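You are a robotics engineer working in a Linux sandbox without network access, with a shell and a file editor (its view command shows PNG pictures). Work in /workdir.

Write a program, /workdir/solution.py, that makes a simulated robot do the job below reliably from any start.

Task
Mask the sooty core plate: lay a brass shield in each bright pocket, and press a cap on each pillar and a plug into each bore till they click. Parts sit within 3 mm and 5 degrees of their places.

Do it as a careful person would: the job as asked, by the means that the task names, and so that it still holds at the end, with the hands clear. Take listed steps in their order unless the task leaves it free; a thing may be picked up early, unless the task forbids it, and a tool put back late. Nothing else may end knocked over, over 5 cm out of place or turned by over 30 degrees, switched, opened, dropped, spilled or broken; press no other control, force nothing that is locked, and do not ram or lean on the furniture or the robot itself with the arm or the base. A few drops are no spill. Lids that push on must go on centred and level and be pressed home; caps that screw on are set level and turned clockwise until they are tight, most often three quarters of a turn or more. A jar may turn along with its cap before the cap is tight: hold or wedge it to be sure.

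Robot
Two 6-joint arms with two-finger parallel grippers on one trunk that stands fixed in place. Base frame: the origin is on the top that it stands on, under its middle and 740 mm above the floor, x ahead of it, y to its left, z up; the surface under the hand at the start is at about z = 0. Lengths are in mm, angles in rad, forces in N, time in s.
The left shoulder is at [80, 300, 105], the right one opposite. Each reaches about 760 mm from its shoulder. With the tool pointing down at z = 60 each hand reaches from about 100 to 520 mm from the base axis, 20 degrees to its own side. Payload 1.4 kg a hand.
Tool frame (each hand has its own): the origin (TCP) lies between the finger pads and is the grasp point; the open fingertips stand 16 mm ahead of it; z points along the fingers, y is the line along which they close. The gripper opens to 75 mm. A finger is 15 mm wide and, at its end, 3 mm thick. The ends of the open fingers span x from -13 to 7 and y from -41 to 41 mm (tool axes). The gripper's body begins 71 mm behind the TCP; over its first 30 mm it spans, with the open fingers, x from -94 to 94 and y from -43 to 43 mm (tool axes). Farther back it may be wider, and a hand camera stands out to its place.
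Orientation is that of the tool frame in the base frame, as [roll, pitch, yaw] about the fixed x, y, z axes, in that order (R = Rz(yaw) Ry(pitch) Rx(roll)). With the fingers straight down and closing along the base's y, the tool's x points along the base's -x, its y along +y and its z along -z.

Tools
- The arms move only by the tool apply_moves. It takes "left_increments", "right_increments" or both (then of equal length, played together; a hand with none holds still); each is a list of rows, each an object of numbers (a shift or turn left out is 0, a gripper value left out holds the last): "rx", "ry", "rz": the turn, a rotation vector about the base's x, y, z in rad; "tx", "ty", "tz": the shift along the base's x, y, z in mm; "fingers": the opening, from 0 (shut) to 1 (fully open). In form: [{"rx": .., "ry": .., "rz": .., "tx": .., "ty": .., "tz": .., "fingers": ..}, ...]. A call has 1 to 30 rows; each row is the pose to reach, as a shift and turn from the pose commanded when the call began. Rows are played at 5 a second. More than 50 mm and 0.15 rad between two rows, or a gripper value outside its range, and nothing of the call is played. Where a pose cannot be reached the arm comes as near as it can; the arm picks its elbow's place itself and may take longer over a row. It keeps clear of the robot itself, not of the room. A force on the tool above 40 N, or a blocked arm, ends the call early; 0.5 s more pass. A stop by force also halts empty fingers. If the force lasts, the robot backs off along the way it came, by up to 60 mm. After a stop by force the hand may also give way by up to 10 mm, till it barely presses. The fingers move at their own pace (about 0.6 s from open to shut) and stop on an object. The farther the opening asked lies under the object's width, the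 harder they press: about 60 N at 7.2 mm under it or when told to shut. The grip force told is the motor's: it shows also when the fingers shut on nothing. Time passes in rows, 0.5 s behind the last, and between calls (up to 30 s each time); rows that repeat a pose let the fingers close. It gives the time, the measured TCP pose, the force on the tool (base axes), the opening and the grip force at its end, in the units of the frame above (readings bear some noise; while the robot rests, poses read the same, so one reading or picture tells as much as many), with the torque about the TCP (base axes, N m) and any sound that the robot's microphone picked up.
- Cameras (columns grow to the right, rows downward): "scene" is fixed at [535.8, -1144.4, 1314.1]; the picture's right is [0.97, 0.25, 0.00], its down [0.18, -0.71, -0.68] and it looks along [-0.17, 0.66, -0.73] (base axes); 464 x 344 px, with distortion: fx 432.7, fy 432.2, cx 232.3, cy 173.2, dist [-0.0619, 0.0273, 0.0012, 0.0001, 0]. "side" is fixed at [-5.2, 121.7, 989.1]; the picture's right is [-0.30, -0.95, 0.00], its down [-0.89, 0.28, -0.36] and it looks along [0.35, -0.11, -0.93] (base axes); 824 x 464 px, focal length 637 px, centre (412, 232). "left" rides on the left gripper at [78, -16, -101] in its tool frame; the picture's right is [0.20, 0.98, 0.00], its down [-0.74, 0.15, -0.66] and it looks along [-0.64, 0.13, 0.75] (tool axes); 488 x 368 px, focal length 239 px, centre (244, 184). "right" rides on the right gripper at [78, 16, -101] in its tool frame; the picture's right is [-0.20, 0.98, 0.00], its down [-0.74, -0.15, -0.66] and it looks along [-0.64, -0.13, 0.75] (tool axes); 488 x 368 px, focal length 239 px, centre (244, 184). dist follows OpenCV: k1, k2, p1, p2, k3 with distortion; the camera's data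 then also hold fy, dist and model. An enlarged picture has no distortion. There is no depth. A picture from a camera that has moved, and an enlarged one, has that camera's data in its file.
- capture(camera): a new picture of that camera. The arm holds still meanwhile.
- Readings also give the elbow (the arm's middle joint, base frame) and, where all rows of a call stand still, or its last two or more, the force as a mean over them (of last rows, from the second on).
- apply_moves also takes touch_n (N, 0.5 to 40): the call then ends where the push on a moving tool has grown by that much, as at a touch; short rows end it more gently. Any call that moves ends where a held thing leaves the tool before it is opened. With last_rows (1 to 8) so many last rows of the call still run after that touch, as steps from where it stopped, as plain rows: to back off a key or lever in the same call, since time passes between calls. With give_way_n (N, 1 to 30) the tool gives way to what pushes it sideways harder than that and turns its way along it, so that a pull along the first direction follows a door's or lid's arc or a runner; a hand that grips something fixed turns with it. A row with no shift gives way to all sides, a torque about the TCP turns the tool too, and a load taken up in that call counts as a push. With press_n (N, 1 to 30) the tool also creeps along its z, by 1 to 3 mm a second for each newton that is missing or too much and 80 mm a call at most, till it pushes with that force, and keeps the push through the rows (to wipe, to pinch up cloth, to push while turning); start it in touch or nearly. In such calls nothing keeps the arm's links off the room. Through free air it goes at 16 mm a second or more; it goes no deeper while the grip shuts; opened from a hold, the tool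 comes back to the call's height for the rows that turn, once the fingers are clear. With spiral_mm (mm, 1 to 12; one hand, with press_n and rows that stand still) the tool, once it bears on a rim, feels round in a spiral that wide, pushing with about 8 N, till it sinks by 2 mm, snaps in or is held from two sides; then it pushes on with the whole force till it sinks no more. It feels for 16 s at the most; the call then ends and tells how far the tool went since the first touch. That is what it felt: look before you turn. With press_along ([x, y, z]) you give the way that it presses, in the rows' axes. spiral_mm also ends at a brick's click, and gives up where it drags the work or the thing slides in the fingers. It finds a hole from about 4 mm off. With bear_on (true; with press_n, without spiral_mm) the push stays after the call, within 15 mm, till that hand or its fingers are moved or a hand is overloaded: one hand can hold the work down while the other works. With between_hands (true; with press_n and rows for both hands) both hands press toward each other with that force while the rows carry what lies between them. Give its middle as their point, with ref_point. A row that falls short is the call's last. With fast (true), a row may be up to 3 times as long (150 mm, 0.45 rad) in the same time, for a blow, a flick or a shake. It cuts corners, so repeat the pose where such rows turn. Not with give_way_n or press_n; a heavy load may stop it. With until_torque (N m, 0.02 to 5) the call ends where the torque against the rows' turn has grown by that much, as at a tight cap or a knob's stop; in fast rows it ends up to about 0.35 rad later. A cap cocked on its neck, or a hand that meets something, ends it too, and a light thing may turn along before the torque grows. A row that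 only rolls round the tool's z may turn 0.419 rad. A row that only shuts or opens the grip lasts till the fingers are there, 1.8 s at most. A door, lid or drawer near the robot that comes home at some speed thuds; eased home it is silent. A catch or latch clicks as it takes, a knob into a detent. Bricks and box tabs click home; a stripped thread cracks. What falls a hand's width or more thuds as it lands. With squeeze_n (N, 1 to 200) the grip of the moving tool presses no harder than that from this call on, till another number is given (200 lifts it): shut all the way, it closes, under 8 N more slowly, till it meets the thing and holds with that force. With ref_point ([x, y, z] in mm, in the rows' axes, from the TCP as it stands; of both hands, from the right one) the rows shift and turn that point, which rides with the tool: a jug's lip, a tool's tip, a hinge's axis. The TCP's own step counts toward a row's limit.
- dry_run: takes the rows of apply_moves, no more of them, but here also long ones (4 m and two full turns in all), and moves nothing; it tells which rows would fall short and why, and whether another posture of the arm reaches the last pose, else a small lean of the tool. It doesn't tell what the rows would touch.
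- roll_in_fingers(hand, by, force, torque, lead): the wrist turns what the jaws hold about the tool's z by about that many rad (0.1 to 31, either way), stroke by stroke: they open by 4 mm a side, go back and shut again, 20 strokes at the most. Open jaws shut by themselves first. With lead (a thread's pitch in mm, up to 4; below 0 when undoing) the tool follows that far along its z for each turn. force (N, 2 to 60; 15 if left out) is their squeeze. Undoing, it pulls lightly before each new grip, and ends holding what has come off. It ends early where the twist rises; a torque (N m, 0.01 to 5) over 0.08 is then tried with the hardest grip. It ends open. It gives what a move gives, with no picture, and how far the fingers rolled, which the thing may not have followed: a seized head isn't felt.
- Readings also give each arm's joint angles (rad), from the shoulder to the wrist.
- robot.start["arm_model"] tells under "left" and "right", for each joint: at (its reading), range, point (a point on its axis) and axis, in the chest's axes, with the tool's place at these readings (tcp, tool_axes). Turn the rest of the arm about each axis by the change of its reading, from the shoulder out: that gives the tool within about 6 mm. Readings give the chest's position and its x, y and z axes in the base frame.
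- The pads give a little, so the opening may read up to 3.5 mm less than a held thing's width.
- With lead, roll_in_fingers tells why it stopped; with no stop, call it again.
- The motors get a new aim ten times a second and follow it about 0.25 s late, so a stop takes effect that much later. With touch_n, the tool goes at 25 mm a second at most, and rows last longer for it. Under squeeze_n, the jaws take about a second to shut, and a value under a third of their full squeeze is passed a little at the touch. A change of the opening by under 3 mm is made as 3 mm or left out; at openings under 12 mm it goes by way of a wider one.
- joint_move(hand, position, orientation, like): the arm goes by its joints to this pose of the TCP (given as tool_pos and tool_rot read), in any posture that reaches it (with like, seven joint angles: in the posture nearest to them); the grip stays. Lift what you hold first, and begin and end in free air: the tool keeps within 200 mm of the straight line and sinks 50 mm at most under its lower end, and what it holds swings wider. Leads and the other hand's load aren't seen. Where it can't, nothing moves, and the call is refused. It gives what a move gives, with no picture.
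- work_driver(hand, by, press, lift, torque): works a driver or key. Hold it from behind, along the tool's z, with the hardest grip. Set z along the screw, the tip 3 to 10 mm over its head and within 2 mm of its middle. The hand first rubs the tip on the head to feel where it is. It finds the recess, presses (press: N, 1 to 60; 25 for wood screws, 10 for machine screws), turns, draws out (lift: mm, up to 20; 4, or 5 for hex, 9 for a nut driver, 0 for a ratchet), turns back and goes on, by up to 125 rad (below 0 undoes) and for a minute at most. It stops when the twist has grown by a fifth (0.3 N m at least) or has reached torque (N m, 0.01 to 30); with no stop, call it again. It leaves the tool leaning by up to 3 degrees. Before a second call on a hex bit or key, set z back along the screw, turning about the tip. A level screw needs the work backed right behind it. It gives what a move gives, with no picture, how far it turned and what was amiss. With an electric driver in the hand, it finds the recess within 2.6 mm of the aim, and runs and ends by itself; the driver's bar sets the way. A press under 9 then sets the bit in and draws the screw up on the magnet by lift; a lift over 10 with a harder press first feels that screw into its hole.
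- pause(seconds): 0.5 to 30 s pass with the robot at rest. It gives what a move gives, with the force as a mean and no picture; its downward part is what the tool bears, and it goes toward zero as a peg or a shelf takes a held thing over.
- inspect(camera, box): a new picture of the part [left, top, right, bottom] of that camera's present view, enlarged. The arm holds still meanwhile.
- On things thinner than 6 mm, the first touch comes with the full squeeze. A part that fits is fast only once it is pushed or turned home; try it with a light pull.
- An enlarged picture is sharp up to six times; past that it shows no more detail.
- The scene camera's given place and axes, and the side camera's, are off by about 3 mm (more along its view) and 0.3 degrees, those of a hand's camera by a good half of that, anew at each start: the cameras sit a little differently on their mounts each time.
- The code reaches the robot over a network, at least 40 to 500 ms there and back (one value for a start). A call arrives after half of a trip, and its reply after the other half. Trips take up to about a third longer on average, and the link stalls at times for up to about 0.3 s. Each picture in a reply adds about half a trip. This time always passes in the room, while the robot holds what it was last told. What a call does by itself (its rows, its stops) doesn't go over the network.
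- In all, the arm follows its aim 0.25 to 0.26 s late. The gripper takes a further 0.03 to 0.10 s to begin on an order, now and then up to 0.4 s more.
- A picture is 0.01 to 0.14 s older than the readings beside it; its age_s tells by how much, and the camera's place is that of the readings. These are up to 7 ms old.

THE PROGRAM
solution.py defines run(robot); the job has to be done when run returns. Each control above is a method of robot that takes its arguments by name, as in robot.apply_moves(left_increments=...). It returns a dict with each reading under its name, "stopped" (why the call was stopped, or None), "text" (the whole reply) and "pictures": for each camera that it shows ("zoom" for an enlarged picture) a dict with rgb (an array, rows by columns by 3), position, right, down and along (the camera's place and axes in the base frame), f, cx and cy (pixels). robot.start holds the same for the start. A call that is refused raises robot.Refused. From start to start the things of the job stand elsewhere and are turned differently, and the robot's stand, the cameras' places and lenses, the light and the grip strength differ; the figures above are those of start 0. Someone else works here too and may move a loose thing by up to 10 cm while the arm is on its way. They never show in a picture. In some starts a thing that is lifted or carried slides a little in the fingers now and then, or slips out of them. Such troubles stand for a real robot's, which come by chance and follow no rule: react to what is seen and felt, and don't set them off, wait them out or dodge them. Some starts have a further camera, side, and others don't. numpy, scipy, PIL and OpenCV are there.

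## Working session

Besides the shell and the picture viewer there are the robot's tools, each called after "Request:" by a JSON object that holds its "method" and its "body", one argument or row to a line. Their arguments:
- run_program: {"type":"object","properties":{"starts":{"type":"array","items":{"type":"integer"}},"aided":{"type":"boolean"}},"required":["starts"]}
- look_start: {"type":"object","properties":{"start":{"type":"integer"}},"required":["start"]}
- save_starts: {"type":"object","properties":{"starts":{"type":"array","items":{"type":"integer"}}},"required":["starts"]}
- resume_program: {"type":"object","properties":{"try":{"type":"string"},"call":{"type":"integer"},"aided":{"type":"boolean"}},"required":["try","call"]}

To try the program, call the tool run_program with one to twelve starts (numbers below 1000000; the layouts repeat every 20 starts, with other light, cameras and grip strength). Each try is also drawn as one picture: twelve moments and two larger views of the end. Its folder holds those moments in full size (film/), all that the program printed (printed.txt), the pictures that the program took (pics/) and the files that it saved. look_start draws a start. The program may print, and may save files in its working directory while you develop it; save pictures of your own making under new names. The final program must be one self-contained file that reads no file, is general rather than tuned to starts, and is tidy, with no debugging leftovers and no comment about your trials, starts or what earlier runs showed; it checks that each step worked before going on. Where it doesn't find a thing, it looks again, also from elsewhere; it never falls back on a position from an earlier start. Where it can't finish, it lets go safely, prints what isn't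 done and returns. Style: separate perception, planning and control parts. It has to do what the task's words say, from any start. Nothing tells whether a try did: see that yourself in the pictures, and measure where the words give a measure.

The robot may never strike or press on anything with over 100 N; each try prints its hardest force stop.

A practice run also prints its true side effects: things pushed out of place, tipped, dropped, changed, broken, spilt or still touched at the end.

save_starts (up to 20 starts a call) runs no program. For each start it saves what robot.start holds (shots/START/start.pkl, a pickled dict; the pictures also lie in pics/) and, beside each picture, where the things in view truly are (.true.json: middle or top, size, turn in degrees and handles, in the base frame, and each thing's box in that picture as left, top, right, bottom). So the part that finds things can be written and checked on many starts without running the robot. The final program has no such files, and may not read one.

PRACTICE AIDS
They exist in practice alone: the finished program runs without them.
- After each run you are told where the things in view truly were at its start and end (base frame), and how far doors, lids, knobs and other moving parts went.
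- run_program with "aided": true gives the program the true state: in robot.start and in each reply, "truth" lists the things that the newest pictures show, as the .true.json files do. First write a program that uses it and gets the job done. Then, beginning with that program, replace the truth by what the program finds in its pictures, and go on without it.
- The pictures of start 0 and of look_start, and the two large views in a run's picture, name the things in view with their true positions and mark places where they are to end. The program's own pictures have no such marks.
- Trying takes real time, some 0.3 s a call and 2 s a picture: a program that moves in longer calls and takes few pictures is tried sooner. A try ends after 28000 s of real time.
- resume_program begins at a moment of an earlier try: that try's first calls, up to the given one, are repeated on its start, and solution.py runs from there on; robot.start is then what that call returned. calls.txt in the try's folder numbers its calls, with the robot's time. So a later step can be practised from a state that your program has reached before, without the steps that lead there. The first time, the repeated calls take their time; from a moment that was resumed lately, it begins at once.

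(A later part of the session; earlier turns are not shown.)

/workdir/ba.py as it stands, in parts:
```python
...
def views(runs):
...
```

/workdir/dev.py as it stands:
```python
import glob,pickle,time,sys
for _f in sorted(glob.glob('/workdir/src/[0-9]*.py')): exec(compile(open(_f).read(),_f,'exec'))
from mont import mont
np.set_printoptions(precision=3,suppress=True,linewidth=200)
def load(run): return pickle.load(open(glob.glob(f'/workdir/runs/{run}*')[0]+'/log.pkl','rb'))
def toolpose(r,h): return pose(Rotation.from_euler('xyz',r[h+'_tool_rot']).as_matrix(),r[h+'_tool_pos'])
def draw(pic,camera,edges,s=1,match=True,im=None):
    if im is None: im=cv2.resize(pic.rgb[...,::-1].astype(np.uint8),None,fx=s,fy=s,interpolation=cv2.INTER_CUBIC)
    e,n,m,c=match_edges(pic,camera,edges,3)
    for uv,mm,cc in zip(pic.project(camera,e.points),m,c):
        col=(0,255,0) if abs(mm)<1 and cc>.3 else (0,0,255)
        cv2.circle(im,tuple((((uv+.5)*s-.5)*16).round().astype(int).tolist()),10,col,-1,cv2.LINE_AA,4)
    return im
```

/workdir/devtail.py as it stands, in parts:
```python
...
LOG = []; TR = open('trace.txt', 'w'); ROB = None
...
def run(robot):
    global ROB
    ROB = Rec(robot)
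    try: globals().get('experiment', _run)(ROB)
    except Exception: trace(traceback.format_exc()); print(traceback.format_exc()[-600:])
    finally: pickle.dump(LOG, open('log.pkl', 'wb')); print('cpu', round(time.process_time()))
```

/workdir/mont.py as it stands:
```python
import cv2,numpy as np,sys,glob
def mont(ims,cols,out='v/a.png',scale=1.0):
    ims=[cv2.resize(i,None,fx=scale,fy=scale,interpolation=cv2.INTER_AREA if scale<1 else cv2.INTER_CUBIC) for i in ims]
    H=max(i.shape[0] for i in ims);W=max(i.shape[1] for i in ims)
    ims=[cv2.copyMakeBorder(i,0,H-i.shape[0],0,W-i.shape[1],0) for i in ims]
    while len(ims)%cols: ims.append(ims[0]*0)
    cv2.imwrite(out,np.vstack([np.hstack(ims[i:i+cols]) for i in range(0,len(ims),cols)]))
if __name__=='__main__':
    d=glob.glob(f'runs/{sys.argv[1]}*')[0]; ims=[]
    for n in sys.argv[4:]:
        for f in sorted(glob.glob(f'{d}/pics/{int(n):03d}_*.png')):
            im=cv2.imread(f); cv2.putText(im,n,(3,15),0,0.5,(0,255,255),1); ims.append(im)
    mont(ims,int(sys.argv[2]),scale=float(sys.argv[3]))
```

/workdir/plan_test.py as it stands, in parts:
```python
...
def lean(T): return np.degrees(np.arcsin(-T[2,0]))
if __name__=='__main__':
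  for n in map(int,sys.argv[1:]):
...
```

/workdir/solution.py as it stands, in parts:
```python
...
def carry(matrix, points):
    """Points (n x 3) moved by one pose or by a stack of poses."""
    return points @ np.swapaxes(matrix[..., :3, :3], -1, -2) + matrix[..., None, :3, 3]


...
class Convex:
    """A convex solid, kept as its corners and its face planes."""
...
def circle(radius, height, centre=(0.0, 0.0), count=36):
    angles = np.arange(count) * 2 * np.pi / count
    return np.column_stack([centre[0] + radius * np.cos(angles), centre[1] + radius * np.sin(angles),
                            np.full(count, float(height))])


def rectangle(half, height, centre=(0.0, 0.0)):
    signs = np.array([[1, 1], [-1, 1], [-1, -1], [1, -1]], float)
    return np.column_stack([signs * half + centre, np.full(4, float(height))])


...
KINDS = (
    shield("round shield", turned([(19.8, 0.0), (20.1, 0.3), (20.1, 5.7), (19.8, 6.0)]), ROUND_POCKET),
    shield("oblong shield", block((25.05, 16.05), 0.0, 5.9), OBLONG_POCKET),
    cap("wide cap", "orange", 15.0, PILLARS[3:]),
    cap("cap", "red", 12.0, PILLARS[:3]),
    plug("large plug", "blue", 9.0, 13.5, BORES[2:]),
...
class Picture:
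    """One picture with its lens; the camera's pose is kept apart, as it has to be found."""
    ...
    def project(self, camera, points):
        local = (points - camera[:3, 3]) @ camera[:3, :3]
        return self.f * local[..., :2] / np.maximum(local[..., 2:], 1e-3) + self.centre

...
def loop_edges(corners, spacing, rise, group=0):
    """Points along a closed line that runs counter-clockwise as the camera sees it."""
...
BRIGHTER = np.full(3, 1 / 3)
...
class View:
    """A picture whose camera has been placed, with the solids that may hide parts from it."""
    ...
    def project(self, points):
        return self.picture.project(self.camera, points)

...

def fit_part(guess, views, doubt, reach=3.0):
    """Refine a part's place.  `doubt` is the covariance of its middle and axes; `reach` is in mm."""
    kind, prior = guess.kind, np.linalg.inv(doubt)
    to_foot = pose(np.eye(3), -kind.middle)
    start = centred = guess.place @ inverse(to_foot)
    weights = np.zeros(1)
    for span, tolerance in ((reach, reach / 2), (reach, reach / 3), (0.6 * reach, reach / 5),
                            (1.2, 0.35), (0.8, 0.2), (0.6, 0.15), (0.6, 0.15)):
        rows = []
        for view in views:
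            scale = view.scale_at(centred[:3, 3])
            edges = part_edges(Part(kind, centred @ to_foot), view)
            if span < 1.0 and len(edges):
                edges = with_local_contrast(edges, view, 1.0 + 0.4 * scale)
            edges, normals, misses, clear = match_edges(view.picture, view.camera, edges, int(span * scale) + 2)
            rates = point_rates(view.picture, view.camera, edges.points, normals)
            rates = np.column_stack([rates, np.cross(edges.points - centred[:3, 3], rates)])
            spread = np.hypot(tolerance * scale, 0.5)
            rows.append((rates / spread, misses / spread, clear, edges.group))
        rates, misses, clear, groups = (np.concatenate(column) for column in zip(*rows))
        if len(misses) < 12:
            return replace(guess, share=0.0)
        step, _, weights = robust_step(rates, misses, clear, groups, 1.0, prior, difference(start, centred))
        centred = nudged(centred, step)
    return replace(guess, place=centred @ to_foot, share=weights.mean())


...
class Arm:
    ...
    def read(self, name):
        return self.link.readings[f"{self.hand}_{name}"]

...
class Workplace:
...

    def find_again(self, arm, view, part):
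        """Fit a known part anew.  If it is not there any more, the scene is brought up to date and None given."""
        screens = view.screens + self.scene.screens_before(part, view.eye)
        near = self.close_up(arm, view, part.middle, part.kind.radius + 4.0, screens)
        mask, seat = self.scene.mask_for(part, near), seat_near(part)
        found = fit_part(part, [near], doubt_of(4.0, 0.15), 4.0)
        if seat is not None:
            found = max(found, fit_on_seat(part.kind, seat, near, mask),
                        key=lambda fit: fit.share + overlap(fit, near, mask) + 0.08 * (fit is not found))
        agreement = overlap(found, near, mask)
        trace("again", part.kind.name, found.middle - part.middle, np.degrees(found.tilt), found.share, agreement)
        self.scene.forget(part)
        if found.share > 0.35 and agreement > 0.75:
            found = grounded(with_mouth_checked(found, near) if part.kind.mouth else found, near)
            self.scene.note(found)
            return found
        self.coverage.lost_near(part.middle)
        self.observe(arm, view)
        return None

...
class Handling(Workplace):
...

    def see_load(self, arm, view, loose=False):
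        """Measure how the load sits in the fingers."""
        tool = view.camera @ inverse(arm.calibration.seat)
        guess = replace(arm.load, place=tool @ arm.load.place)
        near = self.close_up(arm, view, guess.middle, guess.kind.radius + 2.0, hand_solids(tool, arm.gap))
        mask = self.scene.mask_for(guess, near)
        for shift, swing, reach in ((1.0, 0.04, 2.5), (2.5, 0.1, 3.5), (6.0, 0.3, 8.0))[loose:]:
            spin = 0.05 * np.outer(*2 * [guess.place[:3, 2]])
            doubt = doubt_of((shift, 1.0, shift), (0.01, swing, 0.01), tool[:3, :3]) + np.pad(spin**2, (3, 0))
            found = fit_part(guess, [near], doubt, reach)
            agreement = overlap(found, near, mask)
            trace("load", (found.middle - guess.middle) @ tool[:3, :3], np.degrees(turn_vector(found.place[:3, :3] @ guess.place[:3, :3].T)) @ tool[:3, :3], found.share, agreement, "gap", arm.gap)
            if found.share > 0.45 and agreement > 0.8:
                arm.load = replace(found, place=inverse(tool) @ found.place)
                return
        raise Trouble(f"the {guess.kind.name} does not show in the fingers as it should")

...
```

```bash
cd /workdir && grep -v -E "identify|travel|look |fixture" runs/011_start0/trace.txt | cut -c1-200 | head -120
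```

```text
[37 p26 t46] TRANSFER round shield left 2.68 from [-94.88 259.84  25.15] 1.91 lean -10.00 -10.00 to [  0. -28.  30.] [ -0.73 -28.19  58.02] 
[41 p28 t56] again round shield [2.59 1.48 0.1 ] 9.50 0.56 0.98
[44 p28 t61] at grasp True [ 0.4  -0.55 -0.69 -0.   -0.01 -0.  ]
[45 p28 t62] shut 13.30 19.10
[48 p30 t64] load [-0.16  1.08  0.55] [-0.3   2.24  0.58] 0.61 0.98 gap 13.30
[53 p33 t75] load [ 0.14 -0.53  2.51] [ 0.02 -0.99 -0.34] 0.51 0.91 gap 12.90
[53 p33 t75] over seat [-1.34  2.3   8.75] 1.88
[69 p36 t88] load [-0.33 -0.04  0.62] [ 0.03 -0.6  -0.35] 0.59 0.98 gap 12.90
[69 p36 t88] over seat [-1.98 -0.1   6.3 ] 1.29
[84 p39 t99] load [0.   0.04 0.18] [ 0.12 -0.34 -0.65] 0.59 0.94 gap 12.90
[84 p39 t99] over seat [-1.07  0.55  6.54] 1.23
[99 p42 t110] load [ 0.08 -0.07  0.01] [ 0.23 -0.29 -1.03] 0.61 0.96 gap 12.90
[99 p42 t110] over seat [-0.73  0.44  6.73] 1.17
[111 p42 t121] entered [-1.29 -0.16  0.9 ] 1.04 [ 0.6  0.1 -1.2]
[112 p42 t122] sunk [-1.09 -0.14 -0.21] 0.12 [ 0.8 -1.8  3.2]
[117 p44 t126] again round shield [ 0.37 -0.12  0.43] 1.49 0.60 0.94
[117 p44 t126] TRANSFER oblong shield right 2.50 from [  49.32 -303.2    24.58] 0.87 lean 0.00 -0.00 to [ 0. 28. 30.] [ 0.87 27.5  58.  ] 
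[122 p46 t140] again oblong shield [ 3.23  0.85 -5.89] 2.42 0.67 0.96
[124 p46 t144] at grasp True [ 0.52 -0.14 -0.89 -0.   -0.    0.  ]
[125 p46 t145] shut 13.30 25.20
[128 p48 t146] load [-0.1  -1.34 -0.54] [-0.43  0.    0.41] 0.68 0.95 gap 13.30
[133 p51 t157] load [ 0.61 -0.28 -0.23] [-0.14 -0.03 -0.82] 0.31 0.93 gap 13.30
[133 p51 t157] load [ 4.28  0.82 -4.07] [-0.02 -0.58 -0.17] 0.78 0.94 gap 13.30
[133 p51 t157] over seat [ 0.01 -4.32 16.27] 1.83
[149 p54 t170] load [ 1.01  0.33 -1.54] [-0.11  0.2   0.16] 0.71 0.91 gap 13.30
[149 p54 t170] over seat [ 0.63 -0.72  6.27] 0.40
[149 p54 t170] TROUBLE the oblong shield sits too far askew in the fingers
[159 p56 t188] again oblong shield [ 4.3  -0.63 -5.37] 2.36 0.64 0.97
[160 p57 t188] TRANSFER oblong shield right 2.98 from [  51.21 -301.43   19.13] 2.36 lean -5.00 -5.00 to [ 0. 28. 30.] [-0.09 28.09 58.05] 
[163 p59 t192] again oblong shield [-1.53 -1.45  1.31] 7.22 0.58 0.97
[166 p59 t197] at grasp True [ 0.59  0.32 -1.3   0.   -0.    0.  ]
[167 p59 t198] shut 13.30 27.40
[170 p61 t200] load [ 1.8  -1.17 -1.95] [ 0.44  5.93 -2.53] 0.27 0.96 gap 13.30
[170 p61 t200] load [ 3.4  -0.89 -2.9 ] [ 0.63  1.89 -3.64] 0.25 0.96 gap 13.30
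[170 p61 t200] TROUBLE the oblong shield does not show in the fingers as it should
[179 p63 t210] again oblong shield [-2.15 -0.05 -2.34] 5.51 0.57 0.97
[180 p64 t210] TRANSFER oblong shield right 2.87 from [  46.3  -303.87   22.99] 5.51 lean -0.00 -0.00 to [ 0. 28. 30.] [-0.5  28.87 58.  ] 
[183 p66 t214] again oblong shield [-0.69  0.8   1.54] 1.11 0.84 0.91
[185 p66 t218] at grasp True [ 0.88 -0.05 -0.83 -0.   -0.   -0.  ]
[186 p66 t219] shut 13.30 18.30
[189 p68 t220] load [ 1.04 -0.27 -0.12] [0.03 1.06 0.  ] 0.85 0.92 gap 13.30
[193 p71 t226] load [ 0.31 -0.1   1.89] [-0.51 -0.14  1.96] 0.55 0.97 gap 13.30
[193 p71 t226] over seat [-3.82 -2.18  9.33] 0.90
[209 p74 t239] load [-0.09  0.01  0.06] [-0.18  0.38 -0.23] 0.63 0.97 gap 13.30
[209 p74 t239] over seat [ 0.37 -1.08  5.92] 0.28
[224 p77 t250] load [ 0.03  0.09 -0.08] [-0.09  0.28 -0.21] 0.60 0.98 gap 13.30
[224 p77 t250] over seat [ 0.01 -0.23  4.29] 1.07
[236 p77 t261] entered [-0.57 -0.7   0.54] 0.97 [-1.6 -1.7 -1.8]
[237 p77 t262] sunk [-0.18  0.02 -1.25] 0.15 [-2.  -2.5 -0.3]
[242 p79 t266] again oblong shield [-0.7   0.78  2.14] 0.93 0.94 0.95
[242 p79 t266] TRANSFER wide cap right 2.54 from [-19.52 142.86  28.71] 0.33 lean 20.00 20.00 to [ 48. -80.  36.] [ 46.87 -84.21  84.05] 
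[245 p81 t272] again wide cap [-0.09  0.72 -0.63] 0.89 0.69 0.90
[249 p81 t277] at grasp True [-0.37 -0.59  0.8  -0.    0.    0.  ]
[250 p81 t278] shut 28.90 28.50
[253 p83 t280] load [ 0.98 -0.14  0.86] [-0.06  0.11  0.07] 0.69 0.95 gap 28.90
[257 p86 t284] load [ 0.16 -0.01 -0.08] [-0.02 -0.11  0.35] 0.76 0.96 gap 28.90
[257 p86 t284] over seat [ 1.85 -0.07 40.18] 0.15
[264 p89 t289] load [-0.07 -0.03  0.09] [0.18 0.32 0.35] 0.77 0.97 gap 28.90
[264 p89 t289] over seat [ 0.25  0.4  31.97] 0.22
[265 p89 t291] entered [-0.53 -0.15 26.58] 0.66 [-0.7 -0.8 -0.3]
[266 p89 t293] sunk [-0.38 -0.06 13.07] 0.37 [1.6 1.3 0.8]
[271 p91 t296] again wide cap [ 0.51  0.5  -8.42] 0.28 0.88 0.97
[271 p91 t296] PRESS wide cap right 0.10 -0.00
[275 p94 t300] again wide cap [ 0.22 -0.16  0.17] 0.11 0.87 0.96
[278 p94 t306] press 8.00 [-1.07  0.    0.5 ] [ 0.  -0.4  8.7] False
[279 p94 t308] press 14.00 [-2.17  0.26 -0.71] [ 1.1  1.  16.5] False
[280 p94 t310]   reply None heard: snap
[280 p94 t310] press 20.00 [-4.08 -0.32 -3.28] [ 0.8  0.3 20.2] True
[285 p97 t313] again wide cap [-0.34 -0.07 -1.34] 0.23 0.87 0.96
[285 p97 t313] pressed [ 0.06 -0.14  1.3 ]
[285 p97 t313] TRANSFER cap left 3.56 from [ 25.55 302.04  24.16] 90.60 lean 40.00 -50.00 to [48. 80. 36.] [49.82 86.78 82.19] 
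[289 p99 t326] again cap [-0.6  -1.84  0.72] 88.98 0.75 0.96
[291 p99 t329] at grasp True [-0.13  0.99 -0.38  0.   -0.    0.  ]
[292 p99 t330] shut 23.00 28.30
[295 p101 t332] load [ 1.    0.04 -0.95] [-0.77  0.12  0.01] 0.89 0.86 gap 22.60
[300 p104 t341] load [-0.12 -0.05 -0.65] [ 0.03 -0.74  0.49] 0.80 0.85 gap 22.60
[300 p104 t341] over seat [-1.17  3.05 39.01] 1.40
[316 p107 t354] load [0.2  0.06 0.22] [-0.26  0.7  -0.25] 0.85 0.85 gap 22.60
[316 p107 t354] over seat [-0.53 -1.13 30.97] 0.99
[329 p110 t363] load [0.05 0.   0.09] [ 0.06  0.09 -0.21] 0.77 0.86 gap 22.60
[329 p110 t363] over seat [ 0.02  0.55 31.3 ] 0.44
[331 p110 t366] entered [ 0.57  0.27 28.47] 0.10 [-0.3  0.1  0.9]
[332 p110 t367] sunk [-0.54  0.58 12.76] 0.15 [-1.7  1.1 -0.4]
[337 p112 t371] again cap [ -0.49  -0.73 -10.76] 0.21 0.72 0.89
[337 p112 t371] PRESS cap left 0.21 -5.00
[342 p115 t381] again cap [ 0.23 -0.01  0.34] 0.14 0.91 0.98
[347 p115 t388] press 8.00 [-2.14 -2.03 -0.33] [ 0.  -0.2  9.5] False
[348 p115 t390]   reply None heard: snap
[348 p115 t390] press 14.00 [-3.09 -1.9  -1.94] [ 0.3 -0.1 14. ] True
[353 p118 t394] again cap [ 0.07 -0.1  -1.4 ] 0.15 0.91 0.98
[353 p118 t394] pressed [0.18 0.12 1.15]
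[353 p118 t394] TRANSFER cap left 3.98 from [125.28  74.76  23.87] 89.52 lean 30.00 -60.00 to [-48.  80.  36.] [-43.92  87.07  80.87] 
[356 p120 t402] again cap [-2.62 -1.96 -0.09] 89.08 0.76 0.95
[359 p120 t406] at grasp True [ 0.94 -0.41  0.9  -0.   -0.01 -0.  ]
[360 p120 t407] shut 23.00 28.90
[363 p122 t409] load [ 0.32 -0.14 -0.4 ] [0.31 0.52 0.5 ] 0.86 0.81 gap 23.00
[368 p125 t419] load [-1.35 -0.23  0.  ] [ 0.6   0.66 -0.41] 0.66 0.80 gap 22.60
[368 p125 t419] load [-2.11 -0.03  1.06] [ 0.35 -0.22 -0.39] 0.86 0.80 gap 22.60
[368 p125 t419] load [-2.62  0.11  1.78] [ 0.26 -0.85 -0.35] 0.87 0.79 gap 22.60
[368 p125 t419] TROUBLE the cap does not show in the fingers as it should
[378 p127 t437] again cap [ 2.48 -2.65 -0.26] 89.03 0.73 0.94
[379 p128 t437] TRANSFER cap left 3.83 from [122.78  70.96  23.73] 89.03 lean 30.00 -60.00 to [-48.  80.  36.] [-43.92  87.07  80.87] 
[382 p130 t440] again cap [0.02 0.22 0.02] 89.26 0.75 0.95
[384 p130 t444] at grasp True [ 0.52 -0.48  0.65 -0.   -0.   -0.  ]
[385 p130 t445] shut 23.00 28.80
[388 p132 t447] load [ 0.09 -0.12 -1.07] [0.3  0.22 0.52] 0.85 0.81 gap 23.00
[393 p135 t457] load [ 0.08 -0.03 -0.07] [ 0.31  0.13 -0.04] 0.80 0.79 gap 23.00
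[393 p135 t457] load [ 0.11 -0.04 -0.11] [ 0.34  0.17 -0.07] 0.80 0.79 gap 23.00
[393 p135 t457] load [ 0.12 -0.04 -0.12] [ 0.35  0.18 -0.07] 0.80 0.79 gap 23.00
[393 p135 t457] TROUBLE the cap does not show in the fingers as it should
[403 p137 t475] again cap [ 0.6  -0.53 -0.11] 88.67 0.74 0.95
[404 p138 t475] TRANSFER cap left 4.75 from [122.9   72.66  23.64] 88.67 lean 30.00 -60.00 to [-48.  80.  36.] [-43.92  87.07  80.87] 
[407 p140 t479] again cap [-0.36  0.2   0.25] 88.71 0.76 0.95
[411 p140 t484] at grasp True [ 1.16  0.    0.06 -0.   -0.    0.  ]
[412 p140 t485] shut 23.00 29.30
[415 p142 t487] load [ 0.17  0.18 -0.54] [-0.33  0.13 -0.55] 0.85 0.80 gap 23.00
[420 p145 t497] load [ 0.12 -0.07 -0.04] [ 0.12  0.29 -0.14] 0.77 0.79 gap 23.00
[420 p145 t497] load [ 0.18 -0.08 -0.13] [ 0.17  0.37 -0.17] 0.77 0.79 gap 23.00
[420 p145 t497] load [ 0.18 -0.08 -0.13] [ 0.11  0.37 -0.14] 0.77 0.79 gap 23.00
[420 p145 t497] TROUBLE the cap does not show in the fingers as it should
```

```bash
cd /workdir && grep -v -E "identify|travel|look |fixture|at grasp|shut" runs/011_start0/trace.txt | cut -c1-170 | sed -n '/^\[4[3-9][0-9]/,$p' | awk 'NR>0' | grep -v -E "^\[[0-9]+ p[0-9]+ t[0-9]+\] load .* 0\.[5-9][0-9] 0\.[89][0-9] gap" | head -90; ls runs/011_start0/pics | sed -n '50,62p'
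```

```text
[430 p147 t516] again cap [ 0.33 -0.2  -0.2 ] 88.81 0.72 0.95
[431 p148 t516] TRANSFER cap left 4.80 from [121.1   71.48  23.67] 88.81 lean 25.00 -60.00 to [-48.  80.  36.] [-43.92  87.07  80.87] 
[434 p150 t519] again cap [ 0.23  0.   -0.23] 89.72 0.76 0.95
[452 p155 t541] over seat [-2.11  0.28 40.51] 5.32
[458 p158 t545] over seat [ 0.47  1.22 31.39] 4.96
[466 p161 t550] over seat [-0.06  1.04 32.15] 4.96
[469 p161 t553] entered [-0.08 -0.12 27.1 ] 5.06 [-1.9 -0.3 -0.2]
[470 p161 t555] sunk [-0.67 -0.25 18.02] 4.67 [-0.3  0.1  1.9]
[475 p163 t559] again cap [  1.39   1.39 -15.67] 0.14 0.78 0.93
[475 p163 t559] PRESS cap left 0.16 5.00
[480 p166 t567] again cap [-0.03  0.23 -0.68] 1.09 0.76 0.98
[485 p166 t574] press 8.00 [-1.21  0.24  1.28] [ 0.4 -0.8 10. ] False
[486 p166 t576]   reply None heard: snap
[486 p166 t576] press 14.00 [-1.33  0.01 -0.39] [ 0.4 -0.7 15.8] True
[491 p169 t578] again cap [-0.11 -0.05 -1.02] 1.09 0.76 0.98
[491 p169 t578] pressed [-0.05 -0.2   0.9 ]
[491 p169 t578] TRANSFER cap left 5.92 from [ 62.15 229.24  24.05] 90.64 lean -0.00 -0.00 to None [-42.31 204.65  34.5 ] 
[494 p171 t586] again cap [ 0.74 -1.54 -0.33] 89.33 0.95 0.96
[513 p175 t605] down [ 1.37 -0.8   0.26 -0.   -0.    0.  ]
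[518 p177 t609] again cap [-0.36 -0.89  0.04] 89.33 0.96 0.96
[518 p177 t609] TRANSFER cap left 3.09 from [-46.49 200.56  24.17] 89.33 lean -35.00 55.00 to [-48. -80.  36.] [-54.2  -73.8   79.92] 
[521 p179 t614] again cap [ 0.02  0.22 -0.3 ] 90.07 0.97 0.96
[533 p184 t632] over seat [-0.9  -0.45 39.82] 1.12
[541 p187 t637] over seat [-0.5   0.5  31.27] 0.23
[542 p187 t639] entered [ 0.4  -0.61 28.25] 0.35 [-1.1  3.1  0. ]
[543 p187 t640] sunk [ 0.63 -0.01 15.09] 0.20 [ 0.8 -0.2  1.2]
[548 p189 t644] again cap [ -0.82  -0.23 -13.17] 0.13 0.93 0.97
[548 p189 t644] PRESS cap right 0.12 -0.00
[553 p192 t654] again cap [-0.37  0.03  0.05] 0.07 0.85 0.98
[557 p192 t660] press 8.00 [-0.11  0.16  1.34] [0.5 1.5 9.9] False
[558 p192 t661] press 14.00 [-0.5   0.2   0.52] [ 0.7  0.4 16.3] False
[559 p192 t663] press 20.00 [-0.4   0.29 -0.19] [ 0.5 -1.1 19.1] False
[560 p192 t664]   reply None heard: snap
[560 p192 t664] press 26.00 [-1.91  0.44 -2.65] [ 0.3 -0.3 26.1] True
[565 p195 t667] again cap [ 0.08 -0.08 -1.16] 0.08 0.91 0.98
[565 p195 t667] pressed [-0.14 -0.03  1.02]
[565 p195 t667] TRANSFER large plug left 2.10 from [-85.45 156.79  26.63] 1.02 lean 0.00 -0.00 to [ 0. 80. 22.] [-1. 80. 61.] 
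[569 p197 t676] again large plug [0. 0. 0.] 1.02 0.00 0.00
[570 p198 t676] TROUBLE the large plug is not where it was
[573 p199 t680] TRANSFER large plug right 2.22 from [ -90.31 -146.17   26.57] 0.52 lean 10.00 10.00 to [  0. -80.  22.] [ -2.63 -80.7   60.67] 
[577 p201 t689] again large plug [-0.54  0.76 -0.67] 0.80 0.68 0.95
[589 p206 t704] over seat [ 1.34 -0.4  27.56] 0.67
[594 p209 t706] over seat [-0.98  0.11 15.79] 0.76
[595 p209 t708] entered [ 0.1   0.04 11.97] 0.48 [0.2 0.  0.3]
[596 p209 t710] sunk [-0.49 -0.05  8.67] 0.29 [3.5 2.  2.6]
[601 p211 t713] again large plug [0.54 0.1  0.24] 0.72 0.68 0.96
[601 p211 t713] PRESS large plug right 0.01 -0.00
[605 p214 t719] again large plug [-0.41 -0.03  0.45] 1.04 0.67 0.96
[608 p214 t724] press 8.00 [-1.93 -1.72  5.3 ] [-0.1  0.2  8.8] False
[609 p214 t726] press 14.00 [-3.45 -1.74  2.82] [-0.7 -0.1 14. ] False
[610 p214 t728]   reply None heard: snap
[610 p214 t728] press 20.00 [-2.93 -2.21 -2.06] [ 1.9  0.1 20.8] True
[615 p217 t731] again large plug [ 0.36 -0.03 -9.27] 0.58 0.72 0.96
[615 p217 t731] pressed [-0.03 -0.01  0.09]
[615 p217 t731] TRANSFER large plug left 3.89 from [-91.09 227.27  25.98] 89.51 lean -30.00 60.00 to [ 0. 80. 22.] [-9.16 80.   55.13] 
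[619 p219 t741] again large plug [ 0.61 -0.91  1.15] 89.19 0.77 0.93
[631 p224 t758] load [0.52 0.65 0.44] [ 0.02 -1.41  0.  ] 0.06 0.00 gap 26.10
[631 p224 t758] load [-0.63  0.45  0.52] [ 0.21 -2.18 -0.06] 0.08 0.00 gap 26.10
[631 p224 t758] load [-0.72 -0.09 -2.94] [ 0.02 13.7   0.03] 0.13 0.00 gap 26.10
[631 p224 t758] TROUBLE the large plug does not show in the fingers as it should
[641 p226 t777] again large plug [1.51 0.3  0.4 ] 89.71 0.74 0.92
[642 p227 t777] TRANSFER large plug left 4.94 from [-90.62 229.4   25.99] 89.71 lean -30.00 60.00 to [ 0. 80. 22.] [-9.16 80.   55.13] 
[645 p229 t780] again large plug [-0.01 -0.55  0.4 ] 89.27 0.77 0.93
[657 p234 t797] load [0.13 0.5  0.24] [ 0.09 -1.56 -0.05] 0.05 0.00 gap 25.70
[657 p234 t797] load [-0.06  0.19 -0.77] [-0.42 -6.66 -0.09] 0.11 0.00 gap 25.70
[657 p234 t797] load [-1.43  0.41 -3.21] [ 0.11 10.06  0.11] 0.15 0.00 gap 25.70
[657 p234 t797] TROUBLE the large plug does not show in the fingers as it should
[667 p236 t816] again large plug [-0.63  0.06 -0.09] 89.35 0.72 0.92
[668 p237 t816] TRANSFER large plug left 5.10 from [-93.4  230.28  25.98] 89.35 lean -30.00 60.00 to [ 0. 80. 22.] [-9.16 80.   55.13] 
[671 p239 t819] again large plug [-0.28 -0.26  0.06] 89.56 0.77 0.92
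[682 p244 t836] load [-0.26 -0.83 -0.13] [-0.06  0.53  0.01] 0.09 0.02 gap 25.70
[682 p244 t836] load [-0.37 -0.83 -0.06] [-0.04  0.86  0.01] 0.08 0.02 gap 25.70
[682 p244 t836] load [-0.83 -0.79  0.54] [-0.06  1.32  0.  ] 0.09 0.02 gap 25.70
[682 p244 t836] TROUBLE the large plug does not show in the fingers as it should
[692 p246 t854] again large plug [-3.36 -0.38  0.4 ] 89.75 0.72 0.92
[693 p247 t854] TRANSFER large plug left 3.50 from [-99.42 230.12  25.99] 89.75 lean -30.00 60.00 to [ 0. 80. 22.] [-9.16 80.   55.13] 
[696 p249 t857] again large plug [0.72 0.05 0.04] 89.86 0.73 0.92
[708 p254 t875] load [ 0.21 -1.54  0.02] [ 0.   -0.6  -0.08] 0.02 0.00 gap 26.10
[708 p254 t875] load [0.39 0.3  0.25] [-0.3  -7.34 -0.07] 0.12 0.00 gap 26.10
[708 p254 t875] load [ 0.02  0.69 -2.9 ] [ 0.02 12.06  0.03] 0.15 0.00 gap 26.10
[708 p254 t875] TROUBLE the large plug does not show in the fingers as it should
[718 p256 t893] again large plug [-3.4  -0.51  1.25] 90.94 0.17 0.63
[720 p258 t893] TRANSFER large plug left 4.62 from [-108.17  229.7    25.99] 89.72 lean -30.00 60.00 to [ 0. 80. 22.] [-9.16 80.   55.13] 
[723 p260 t897] again large plug [ 0.33 -0.35 -0.28] 88.72 0.65 0.92
[736 p265 t915] load [-0.26 -0.22 -0.18] [-0.01  0.18 -0.05] 0.04 0.00 gap 25.70
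[736 p265 t915] load [-0.56 -0.11 -1.1 ] [0.04 5.83 0.08] 0.08 0.00 gap 25.70
[736 p265 t915] load [-1.03  1.03 -0.21] [0.   8.98 0.01] 0.14 0.00 gap 25.70
[736 p265 t915] TROUBLE the large plug does not show in the fingers as it should
[746 p267 t934] again large plug [-2.14 -0.74  0.38] 89.49 0.79 0.92
[747 p268 t934] TRANSFER large plug left 5.83 from [-110.65  229.06   25.99] 89.49 lean -30.00 60.00 to [ 0. 80. 22.] [ 2.37 88.85 55.13] 
036_right.png
037_zoom.json
037_zoom.png
040_right.json
040_right.png
041_zoom.json
041_zoom.png
043_right.json
043_right.png
044_zoom.json
044_zoom.png
048_left.json
048_left.png
```

```bash
cd /workdir && cat > tt.py <<'E'
import pickle,sys,glob,numpy as np
L=pickle.load(open(glob.glob(f'runs/{sys.argv[1]}')[0]+'/log.pkl','rb')); name=sys.argv[2]
seen=[]
for i,(n,k,r) in enumerate(L):
    for t in r.get('truth') or []:
        if name in t['name']:
            c=np.array(t['centre'])
            if c[2]<48 and all(np.linalg.norm(c-s)>5 for s in seen): seen.append(c); print(i,n,t['name'],c,t.get('tilt'))
E
python tt.py 011_start0 'large bore'; cat > pv.py <<'E'
import sys,glob,cv2
from mont import mont
run=glob.glob(f'runs/{sys.argv[1]}')[0]
ims=[]
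for n in sys.argv[2:]:
    f=glob.glob(f'{run}/pics/{int(n):03d}_*.png')[0]; im=cv2.imread(f); im=cv2.resize(im,(488,368),interpolation=cv2.INTER_AREA); cv2.putText(im,n,(4,16),0,.6,(0,255,255),2); ims.append(im)
mont(ims,3)
E
head -5 runs/011_start0/calls.txt; python pv.py 011_start0 41 48 53 122 133 170 629 631 367
```

```text
0 start large bore plug [ 281. -165.   27.] 0
0 start large bore plug [286. 137.  27.] 0
519 apply_moves large bore plug [281. 207.  26.] 90
596 apply_moves large bore plug [ 372. -100.   46.] 1
609 apply_moves large bore plug [ 371. -100.   40.] 3
674 apply_moves large bore plug [276. 210.  25.] 90
713 apply_moves large bore plug [271. 210.  26.] 90
715 apply_moves large bore plug [266. 209.  25.] 90
743 apply_moves large bore plug [261. 209.  26.] 90
754 apply_moves large bore plug [259. 240.  27.] 180
1 0.8 s joint_move
2 3.9 s apply_moves
3 4.0 s capture
4 4.6 s inspect
5 6.3 s inspectTraceback (most recent call last):
  File "/workdir/pv.py", line 6, in <module>
    f=glob.glob(f'{run}/pics/{int(n):03d}_*.png')[0]; im=cv2.imread(f); im=cv2.resize(im,(488,368),interpolation=cv2.INTER_AREA); cv2.putText(im,n,(4,16),0,.6,(0,255,255),2); ims.append(im)
      ~~~~~~~~~~~~~~~~~~~~~~~~~~~~~~~~~~~~~~~~~~~^^^
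IndexError: list index out of range
```

```bash
cd /workdir && ls runs/011_start0/pics/*.png | wc -l; ls runs/011_start0/pics/*.png | xargs -n1 basename | tr '\n' ' ' | cut -c1-700; echo; sed -n '38,55p' runs/011_start0/calls.txt | tr '\n' ';'; ls runs/011_start0/pics/*.png | tail -3; du -sh runs/011_start0; df -h /workdir | tail -1
```

```text
283
000_left.png 000_right.png 000_scene.png 000_side.png 003_left.png 004_zoom.png 005_zoom.png 007_zoom.png 008_zoom.png 009_zoom.png 010_zoom.png 011_zoom.png 012_zoom.png 013_zoom.png 014_zoom.png 015_zoom.png 018_left.png 019_zoom.png 021_left.png 023_zoom.png 026_left.png 027_zoom.png 032_right.png 033_zoom.png 036_right.png 037_zoom.png 040_right.png 041_zoom.png 043_right.png 044_zoom.png 048_left.png 049_zoom.png 056_left.png 058_zoom.png 062_left.png 063_zoom.png 064_zoom.png 081_left.png 082_zoom.png 083_zoom.png 098_left.png 099_zoom.png 100_zoom.png 115_left.png 116_zoom.png 117_zoom.png 136_left.png 137_zoom.png 142_right.png 143_zoom.png 149_right.png 150_zoom.png 154_right.png 15

38 52.4 s apply_moves;39 56.1 s apply_moves;40 56.2 s capture;41 56.7 s inspect;42 58.7 s apply_moves;43 60.2 s apply_moves;44 61.0 s apply_moves;45 62.0 s apply_moves;46 63.7 s apply_moves;47 63.8 s capture;48 64.0 s inspect;49 71.0 s apply_moves;50 75.2 s apply_moves;51 75.3 s capture;52 75.5 s inspect;53 75.8 s inspect;54 77.2 s apply_moves;55 78.2 s apply_moves;runs/011_start0/pics/827_zoom.png
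runs/011_start0/pics/831_left.png
runs/011_start0/pics/832_zoom.png
75M	runs/011_start0
/dev/vda        252G  1.9G   80G   3% /
```

```bash
cd /workdir && cat > pv.py <<'E'
import sys,glob,cv2,os
from mont import mont
run=glob.glob(f'runs/{sys.argv[1]}')[0]
F=sorted(glob.glob(f'{run}/pics/*.png'),key=lambda f:int(os.path.basename(f).split('_')[0]))[3:]
ims=[]
for n in sys.argv[2:]:
    im=cv2.imread(F[int(n)]); im=cv2.resize(im,(488,368),interpolation=cv2.INTER_AREA); cv2.putText(im,n,(4,16),0,.6,(0,255,255),2); ims.append(im)
mont(ims,3)
E
python pv.py 011_start0 28 30 33 46 51 61 222 224 125
```

```text
(no output)
```

View /workdir/v/a.png

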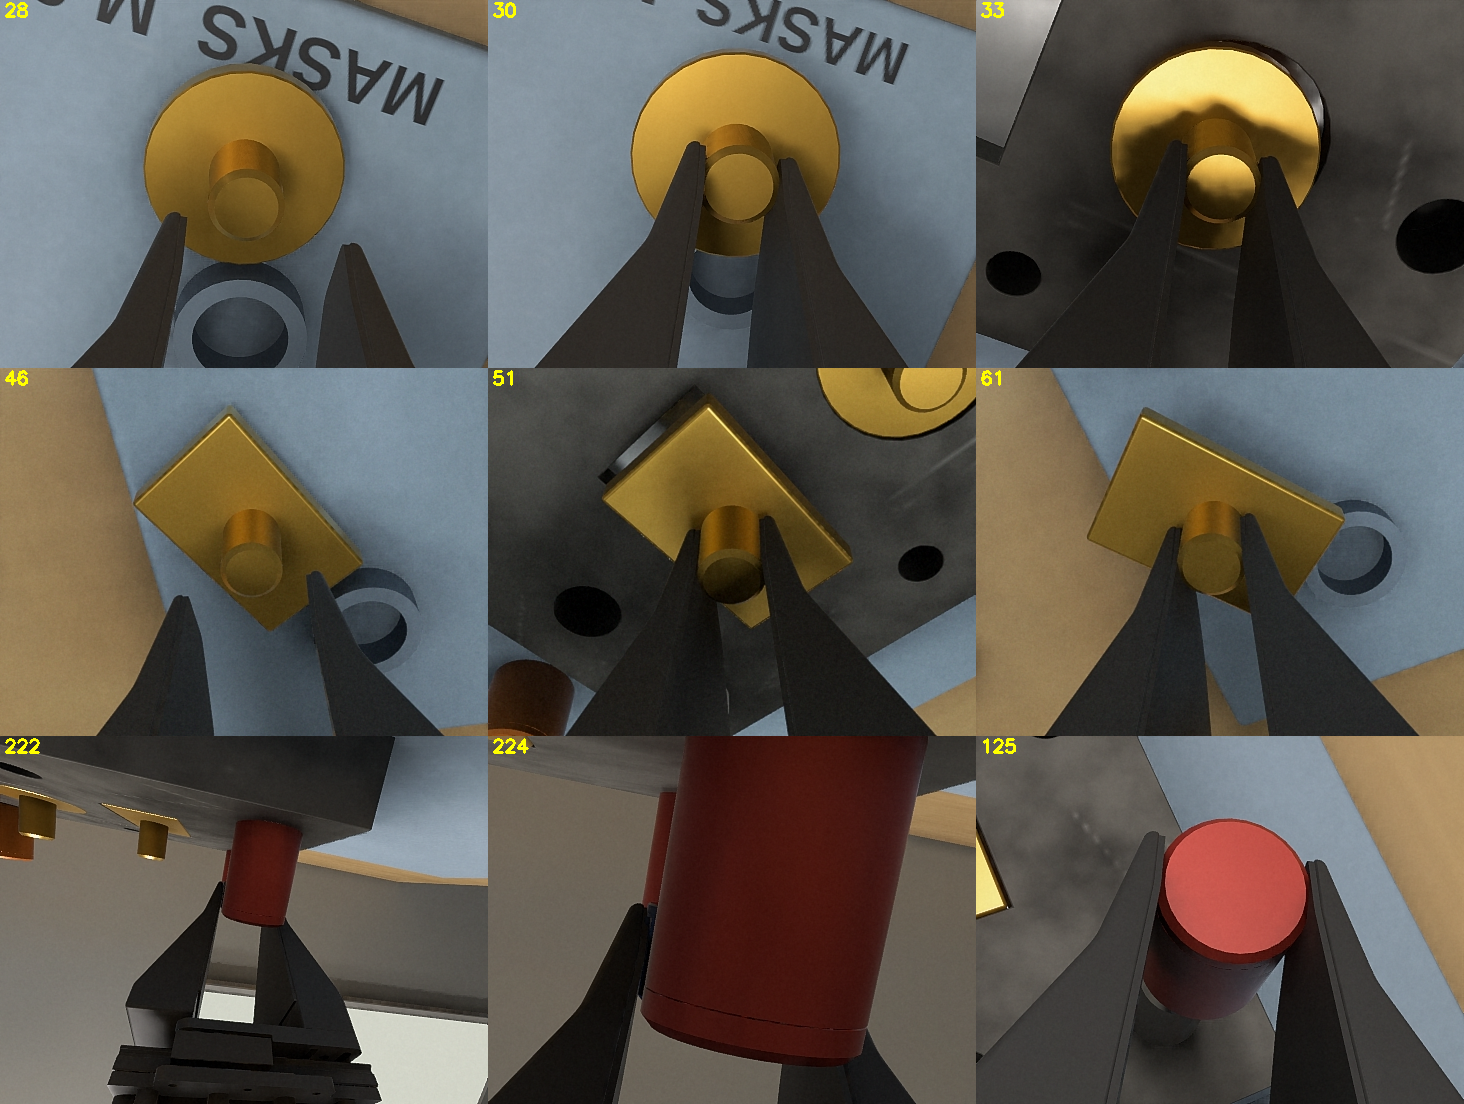

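```bash
cd /workdir && ls runs/011_start0; cp solution.py runs/011_start0/built.py; cat > replay.py <<'E'
"""replay(run): run the saved build on the logged replies; returns its namespace and all part fits."""
import pickle,glob,os,sys,cv2,numpy as np,io
class Done(BaseException): pass
class Fake:
    class Refused(Exception): pass
    def __init__(s,run,stop=None):
        s.L=pickle.load(open(run+'/log.pkl','rb')); s.i=0; s.p=0; s.stop=stop or len(s.L)-1
        s.F=sorted(glob.glob(f'{run}/pics/*.png'),key=lambda f:int(os.path.basename(f).split('_')[0]))
        s.F=[f for f in s.F if not os.path.basename(f).startswith('000_')]
        s.start=s.L[0][2]
        for c,p in s.start['pictures'].items(): p['rgb']=cv2.imread(f'{run}/pics/000_{c}.png')[...,::-1]
    def __getattr__(s,name):
        def f(**k):
            s.i+=1
            if s.i>s.stop: raise Done()
            n,_,r=s.L[s.i]; assert n==name,(s.i,n,name); r=dict(r)
            if r.get('pictures'):
                r['pictures']={c:dict(p,rgb=cv2.imread(s.F[s.p])[...,::-1]) for c,p in r['pictures'].items()}; s.p+=1
            return r
        return f
def replay(run,stop=None,hook=None):
    run=os.path.abspath(glob.glob(f'/workdir/runs/{run}')[0]); fake=Fake(run,stop); ns={'__name__':'sol'}
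    import types; m=types.ModuleType('sol'); sys.modules['sol']=m; ns=m.__dict__
    cwd=os.getcwd(); os.makedirs('/tmp/rp',exist_ok=True); os.chdir('/tmp/rp')
    exec(compile(open(run+'/built.py').read(),'built','exec'),ns)
    if hook: hook(ns,fake)
    try: ns['run'](fake)
    except Done: pass
    os.chdir(cwd); return ns,fake
if __name__=='__main__':
    out=[]
    def hook(ns,fake):
        old=ns['fit_part']
        def fit(guess,views,doubt,reach=3.0):
            r=old(guess,views,doubt,reach); who=sys._getframe(1).f_code.co_name; v=views[0]
            if who in('see_load','find_again') and not(out and out[-1]['call']==fake.i):
                T=[t for t in fake.L[fake.i][2].get('truth') or []]
                out.append(dict(who=who,call=fake.i,pic=fake.p,file=fake.F[fake.p-1],kind=guess.kind.name,guess=guess.place,found=r.place,share=r.share,camera=v.camera,f=v.picture.f,centre=v.picture.centre,cast=v.picture.cast,screens=[(s.corners,s.planes) for s in v.screens],truth=T,doubt=doubt))
            return r
        ns['fit_part']=fit
    replay(sys.argv[1],None,hook)
    pickle.dump(out,open(glob.glob(f'/workdir/runs/{sys.argv[1]}')[0]+'/fits.pkl','wb')); print(len(out))
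E
time python replay.py 011_start0; diff <(cut -c1-60 /tmp/rp/trace.txt) <(cut -c1-60 runs/011_start0/trace.txt) | head -5
```

```text
calls.txt
film
film.png
log.pkl
pics
printed.txt
solution.py
trace.txt
line 2228, in run
  File "built", line 2214, in do
  File "built", line 2184, in step
  File "built", line 2184, in <genexpr>
  File "built", line 2177, in advance
  File "built", line 2091, in transfer
  File "built", line 1979, in pick
  File "built", line 1673, in home_in
  File "built", line 1650, in follow
  File "built", line 1628, in send
  File "built", line 1531, in call
  File "built", line 2248, in f
  File "/workdir/replay.py", line 16, in f
    n,_,r=s.L[s.i]; assert n==name,(s.i,n,name); r=dict(r)
                           ^^^^^^^
AssertionError: (584, 'capture', 'apply_moves')

cpu 49
69
5,9c5,9
< [8 p6 t4] identify cap [ 27.39 302.69  22.49] 90.68 0.77 0.9
< [9 p7 t4] identify cap [ 61.41 229.16  24.66] 90.63 0.89 0.8
< [10 p8 t4] identify cap [125.13  74.8   23.97] 89.58 0.85 0.
< [11 p9 t4] identify large plug [ -89.79 -147.08   25.82] 0.5
real	0m46.305s
user	0m47.282s
sys	0m2.002s
```

```bash
cd /workdir && sed -i "s#/built.py#/solution.py#" replay.py && diff /tmp/rp/trace.txt runs/011_start0/trace.txt | head -4 | cut -c1-150; grep -m2 "8 p6" /tmp/rp/trace.txt runs/011_start0/trace.txt; python - <<'E'
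s=open('/workdir/devtail.py').read()
s+='''
FITS = []; _fit = fit_part
def fit_part(guess, views, doubt, reach=3.0):
    import sys
    r = _fit(guess, views, doubt, reach); who = sys._getframe(1).f_code.co_name; v = views[0]
    if who in ('see_load', 'find_again') and not (FITS and FITS[-1]['call'] == ROB.n):
        FITS.append(dict(who=who, call=ROB.n, pic=ROB.pic, kind=guess.kind.name, guess=guess.place, found=r.place, share=r.share, camera=v.camera, f=v.picture.f, centre=v.picture.centre, cast=v.picture.cast, screens=[(s.corners.astype(np.float32), s.planes.astype(np.float32)) for s in v.screens], truth=ROB.last_truth, doubt=doubt))
    return r
'''
s=s.replace("finally: pickle.dump(LOG, open('log.pkl', 'wb'));","finally: pickle.dump(LOG, open('log.pkl', 'wb')); pickle.dump(FITS, open('fits.pkl', 'wb'));")
open('/workdir/devtail.py','w').write(s)
E
cat >> dev.py <<'E'
import os
def pic_files(run):
    F=sorted(glob.glob(glob.glob(f'/workdir/runs/{run}')[0]+'/pics/*.png'),key=lambda f:int(os.path.basename(f).split('_')[0]))
    return [None]+[f for f in F if not os.path.basename(f).startswith('000_')]
def fits_of(run):
    F=pic_files(run); out=pickle.load(open(glob.glob(f'/workdir/runs/{run}')[0]+'/fits.pkl','rb'))
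    for d in out: d['file']=F[d['pic']]
    return out
def view_of(d):
    c=d['camera']; p=Picture(dict(rgb=cv2.imread(d['file'])[...,::-1],f=d['f'],cx=d['centre'][0]+.5,cy=d['centre'][1]+.5,right=c[:3,0],down=c[:3,1],along=c[:3,2],position=c[:3,3]),d['cast'])
    return View(p,c,[Convex(a,b) for a,b in d['screens']])
KIND={k.name:k for k in KINDS}
E
cat > sh1.py <<'E'
from dev import *
D=[d for d in fits_of('011_start0') if 'shield' in d['kind']]
print([(d['pic'],d['who'][:3]) for d in D])
ims=[]
for d in D:
  if d['pic'] in (30,44,66,79):
    v=view_of(d); im=cv2.imread(d['file']); 
    im=cv2.resize(im,None,fx=1.5,fy=1.5,interpolation=cv2.INTER_CUBIC)
    P=d['found']
    loops=[circle(20,6,count=90) if 'round' in d['kind'] else loop_edges(rectangle(np.array([25,16.]),6),1.5,BRIGHTER).points,circle(6,25),circle(7,24),circle(7,6)]
    for l in loops:
        for uv in v.project(carry(P,l)): cv2.circle(im,tuple((((uv+.5)*1.5-.5)*16).round().astype(int).tolist()),14,(0,0,255),-1,cv2.LINE_AA,4)
    ims.append(im)
mont(ims,2)
E
python sh1.py
```

```text
5,9c5,9
< [8 p6 t4] identify cap [ 27.39 302.69  22.49] 90.68 0.77 0.96 True
< [9 p7 t4] identify cap [ 61.41 229.16  24.66] 90.63 0.89 0.86 True
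< [10 p8 t4] identify cap [125.13  74.8   23.97] 89.58 0.85 0.96 True
/tmp/rp/trace.txt:[8 p6 t4] identify cap [ 27.39 302.69  22.49] 90.68 0.77 0.96 True
/tmp/rp/trace.txt:[178 p62 t210] look right 0.97 49.55 [ 0.29 -0.31 -0.48]
runs/011_start0/trace.txt:[8 p6 t4] identify cap [ 27.24 302.63  22.62] 90.60 0.76 0.97 True
runs/011_start0/trace.txt:[178 p62 t210] look right 0.97 49.55 [ 0.29 -0.31 -0.48]
[(28, 'fin'), (30, 'see'), (33, 'see'), (36, 'see'), (39, 'see'), (42, 'see'), (44, 'fin'), (46, 'fin'), (48, 'see'), (51, 'see'), (54, 'see'), (56, 'fin'), (59, 'fin'), (61, 'see'), (63, 'fin'), (66, 'fin'), (68, 'see'), (71, 'see'), (74, 'see'), (77, 'see'), (79, 'fin')]
```

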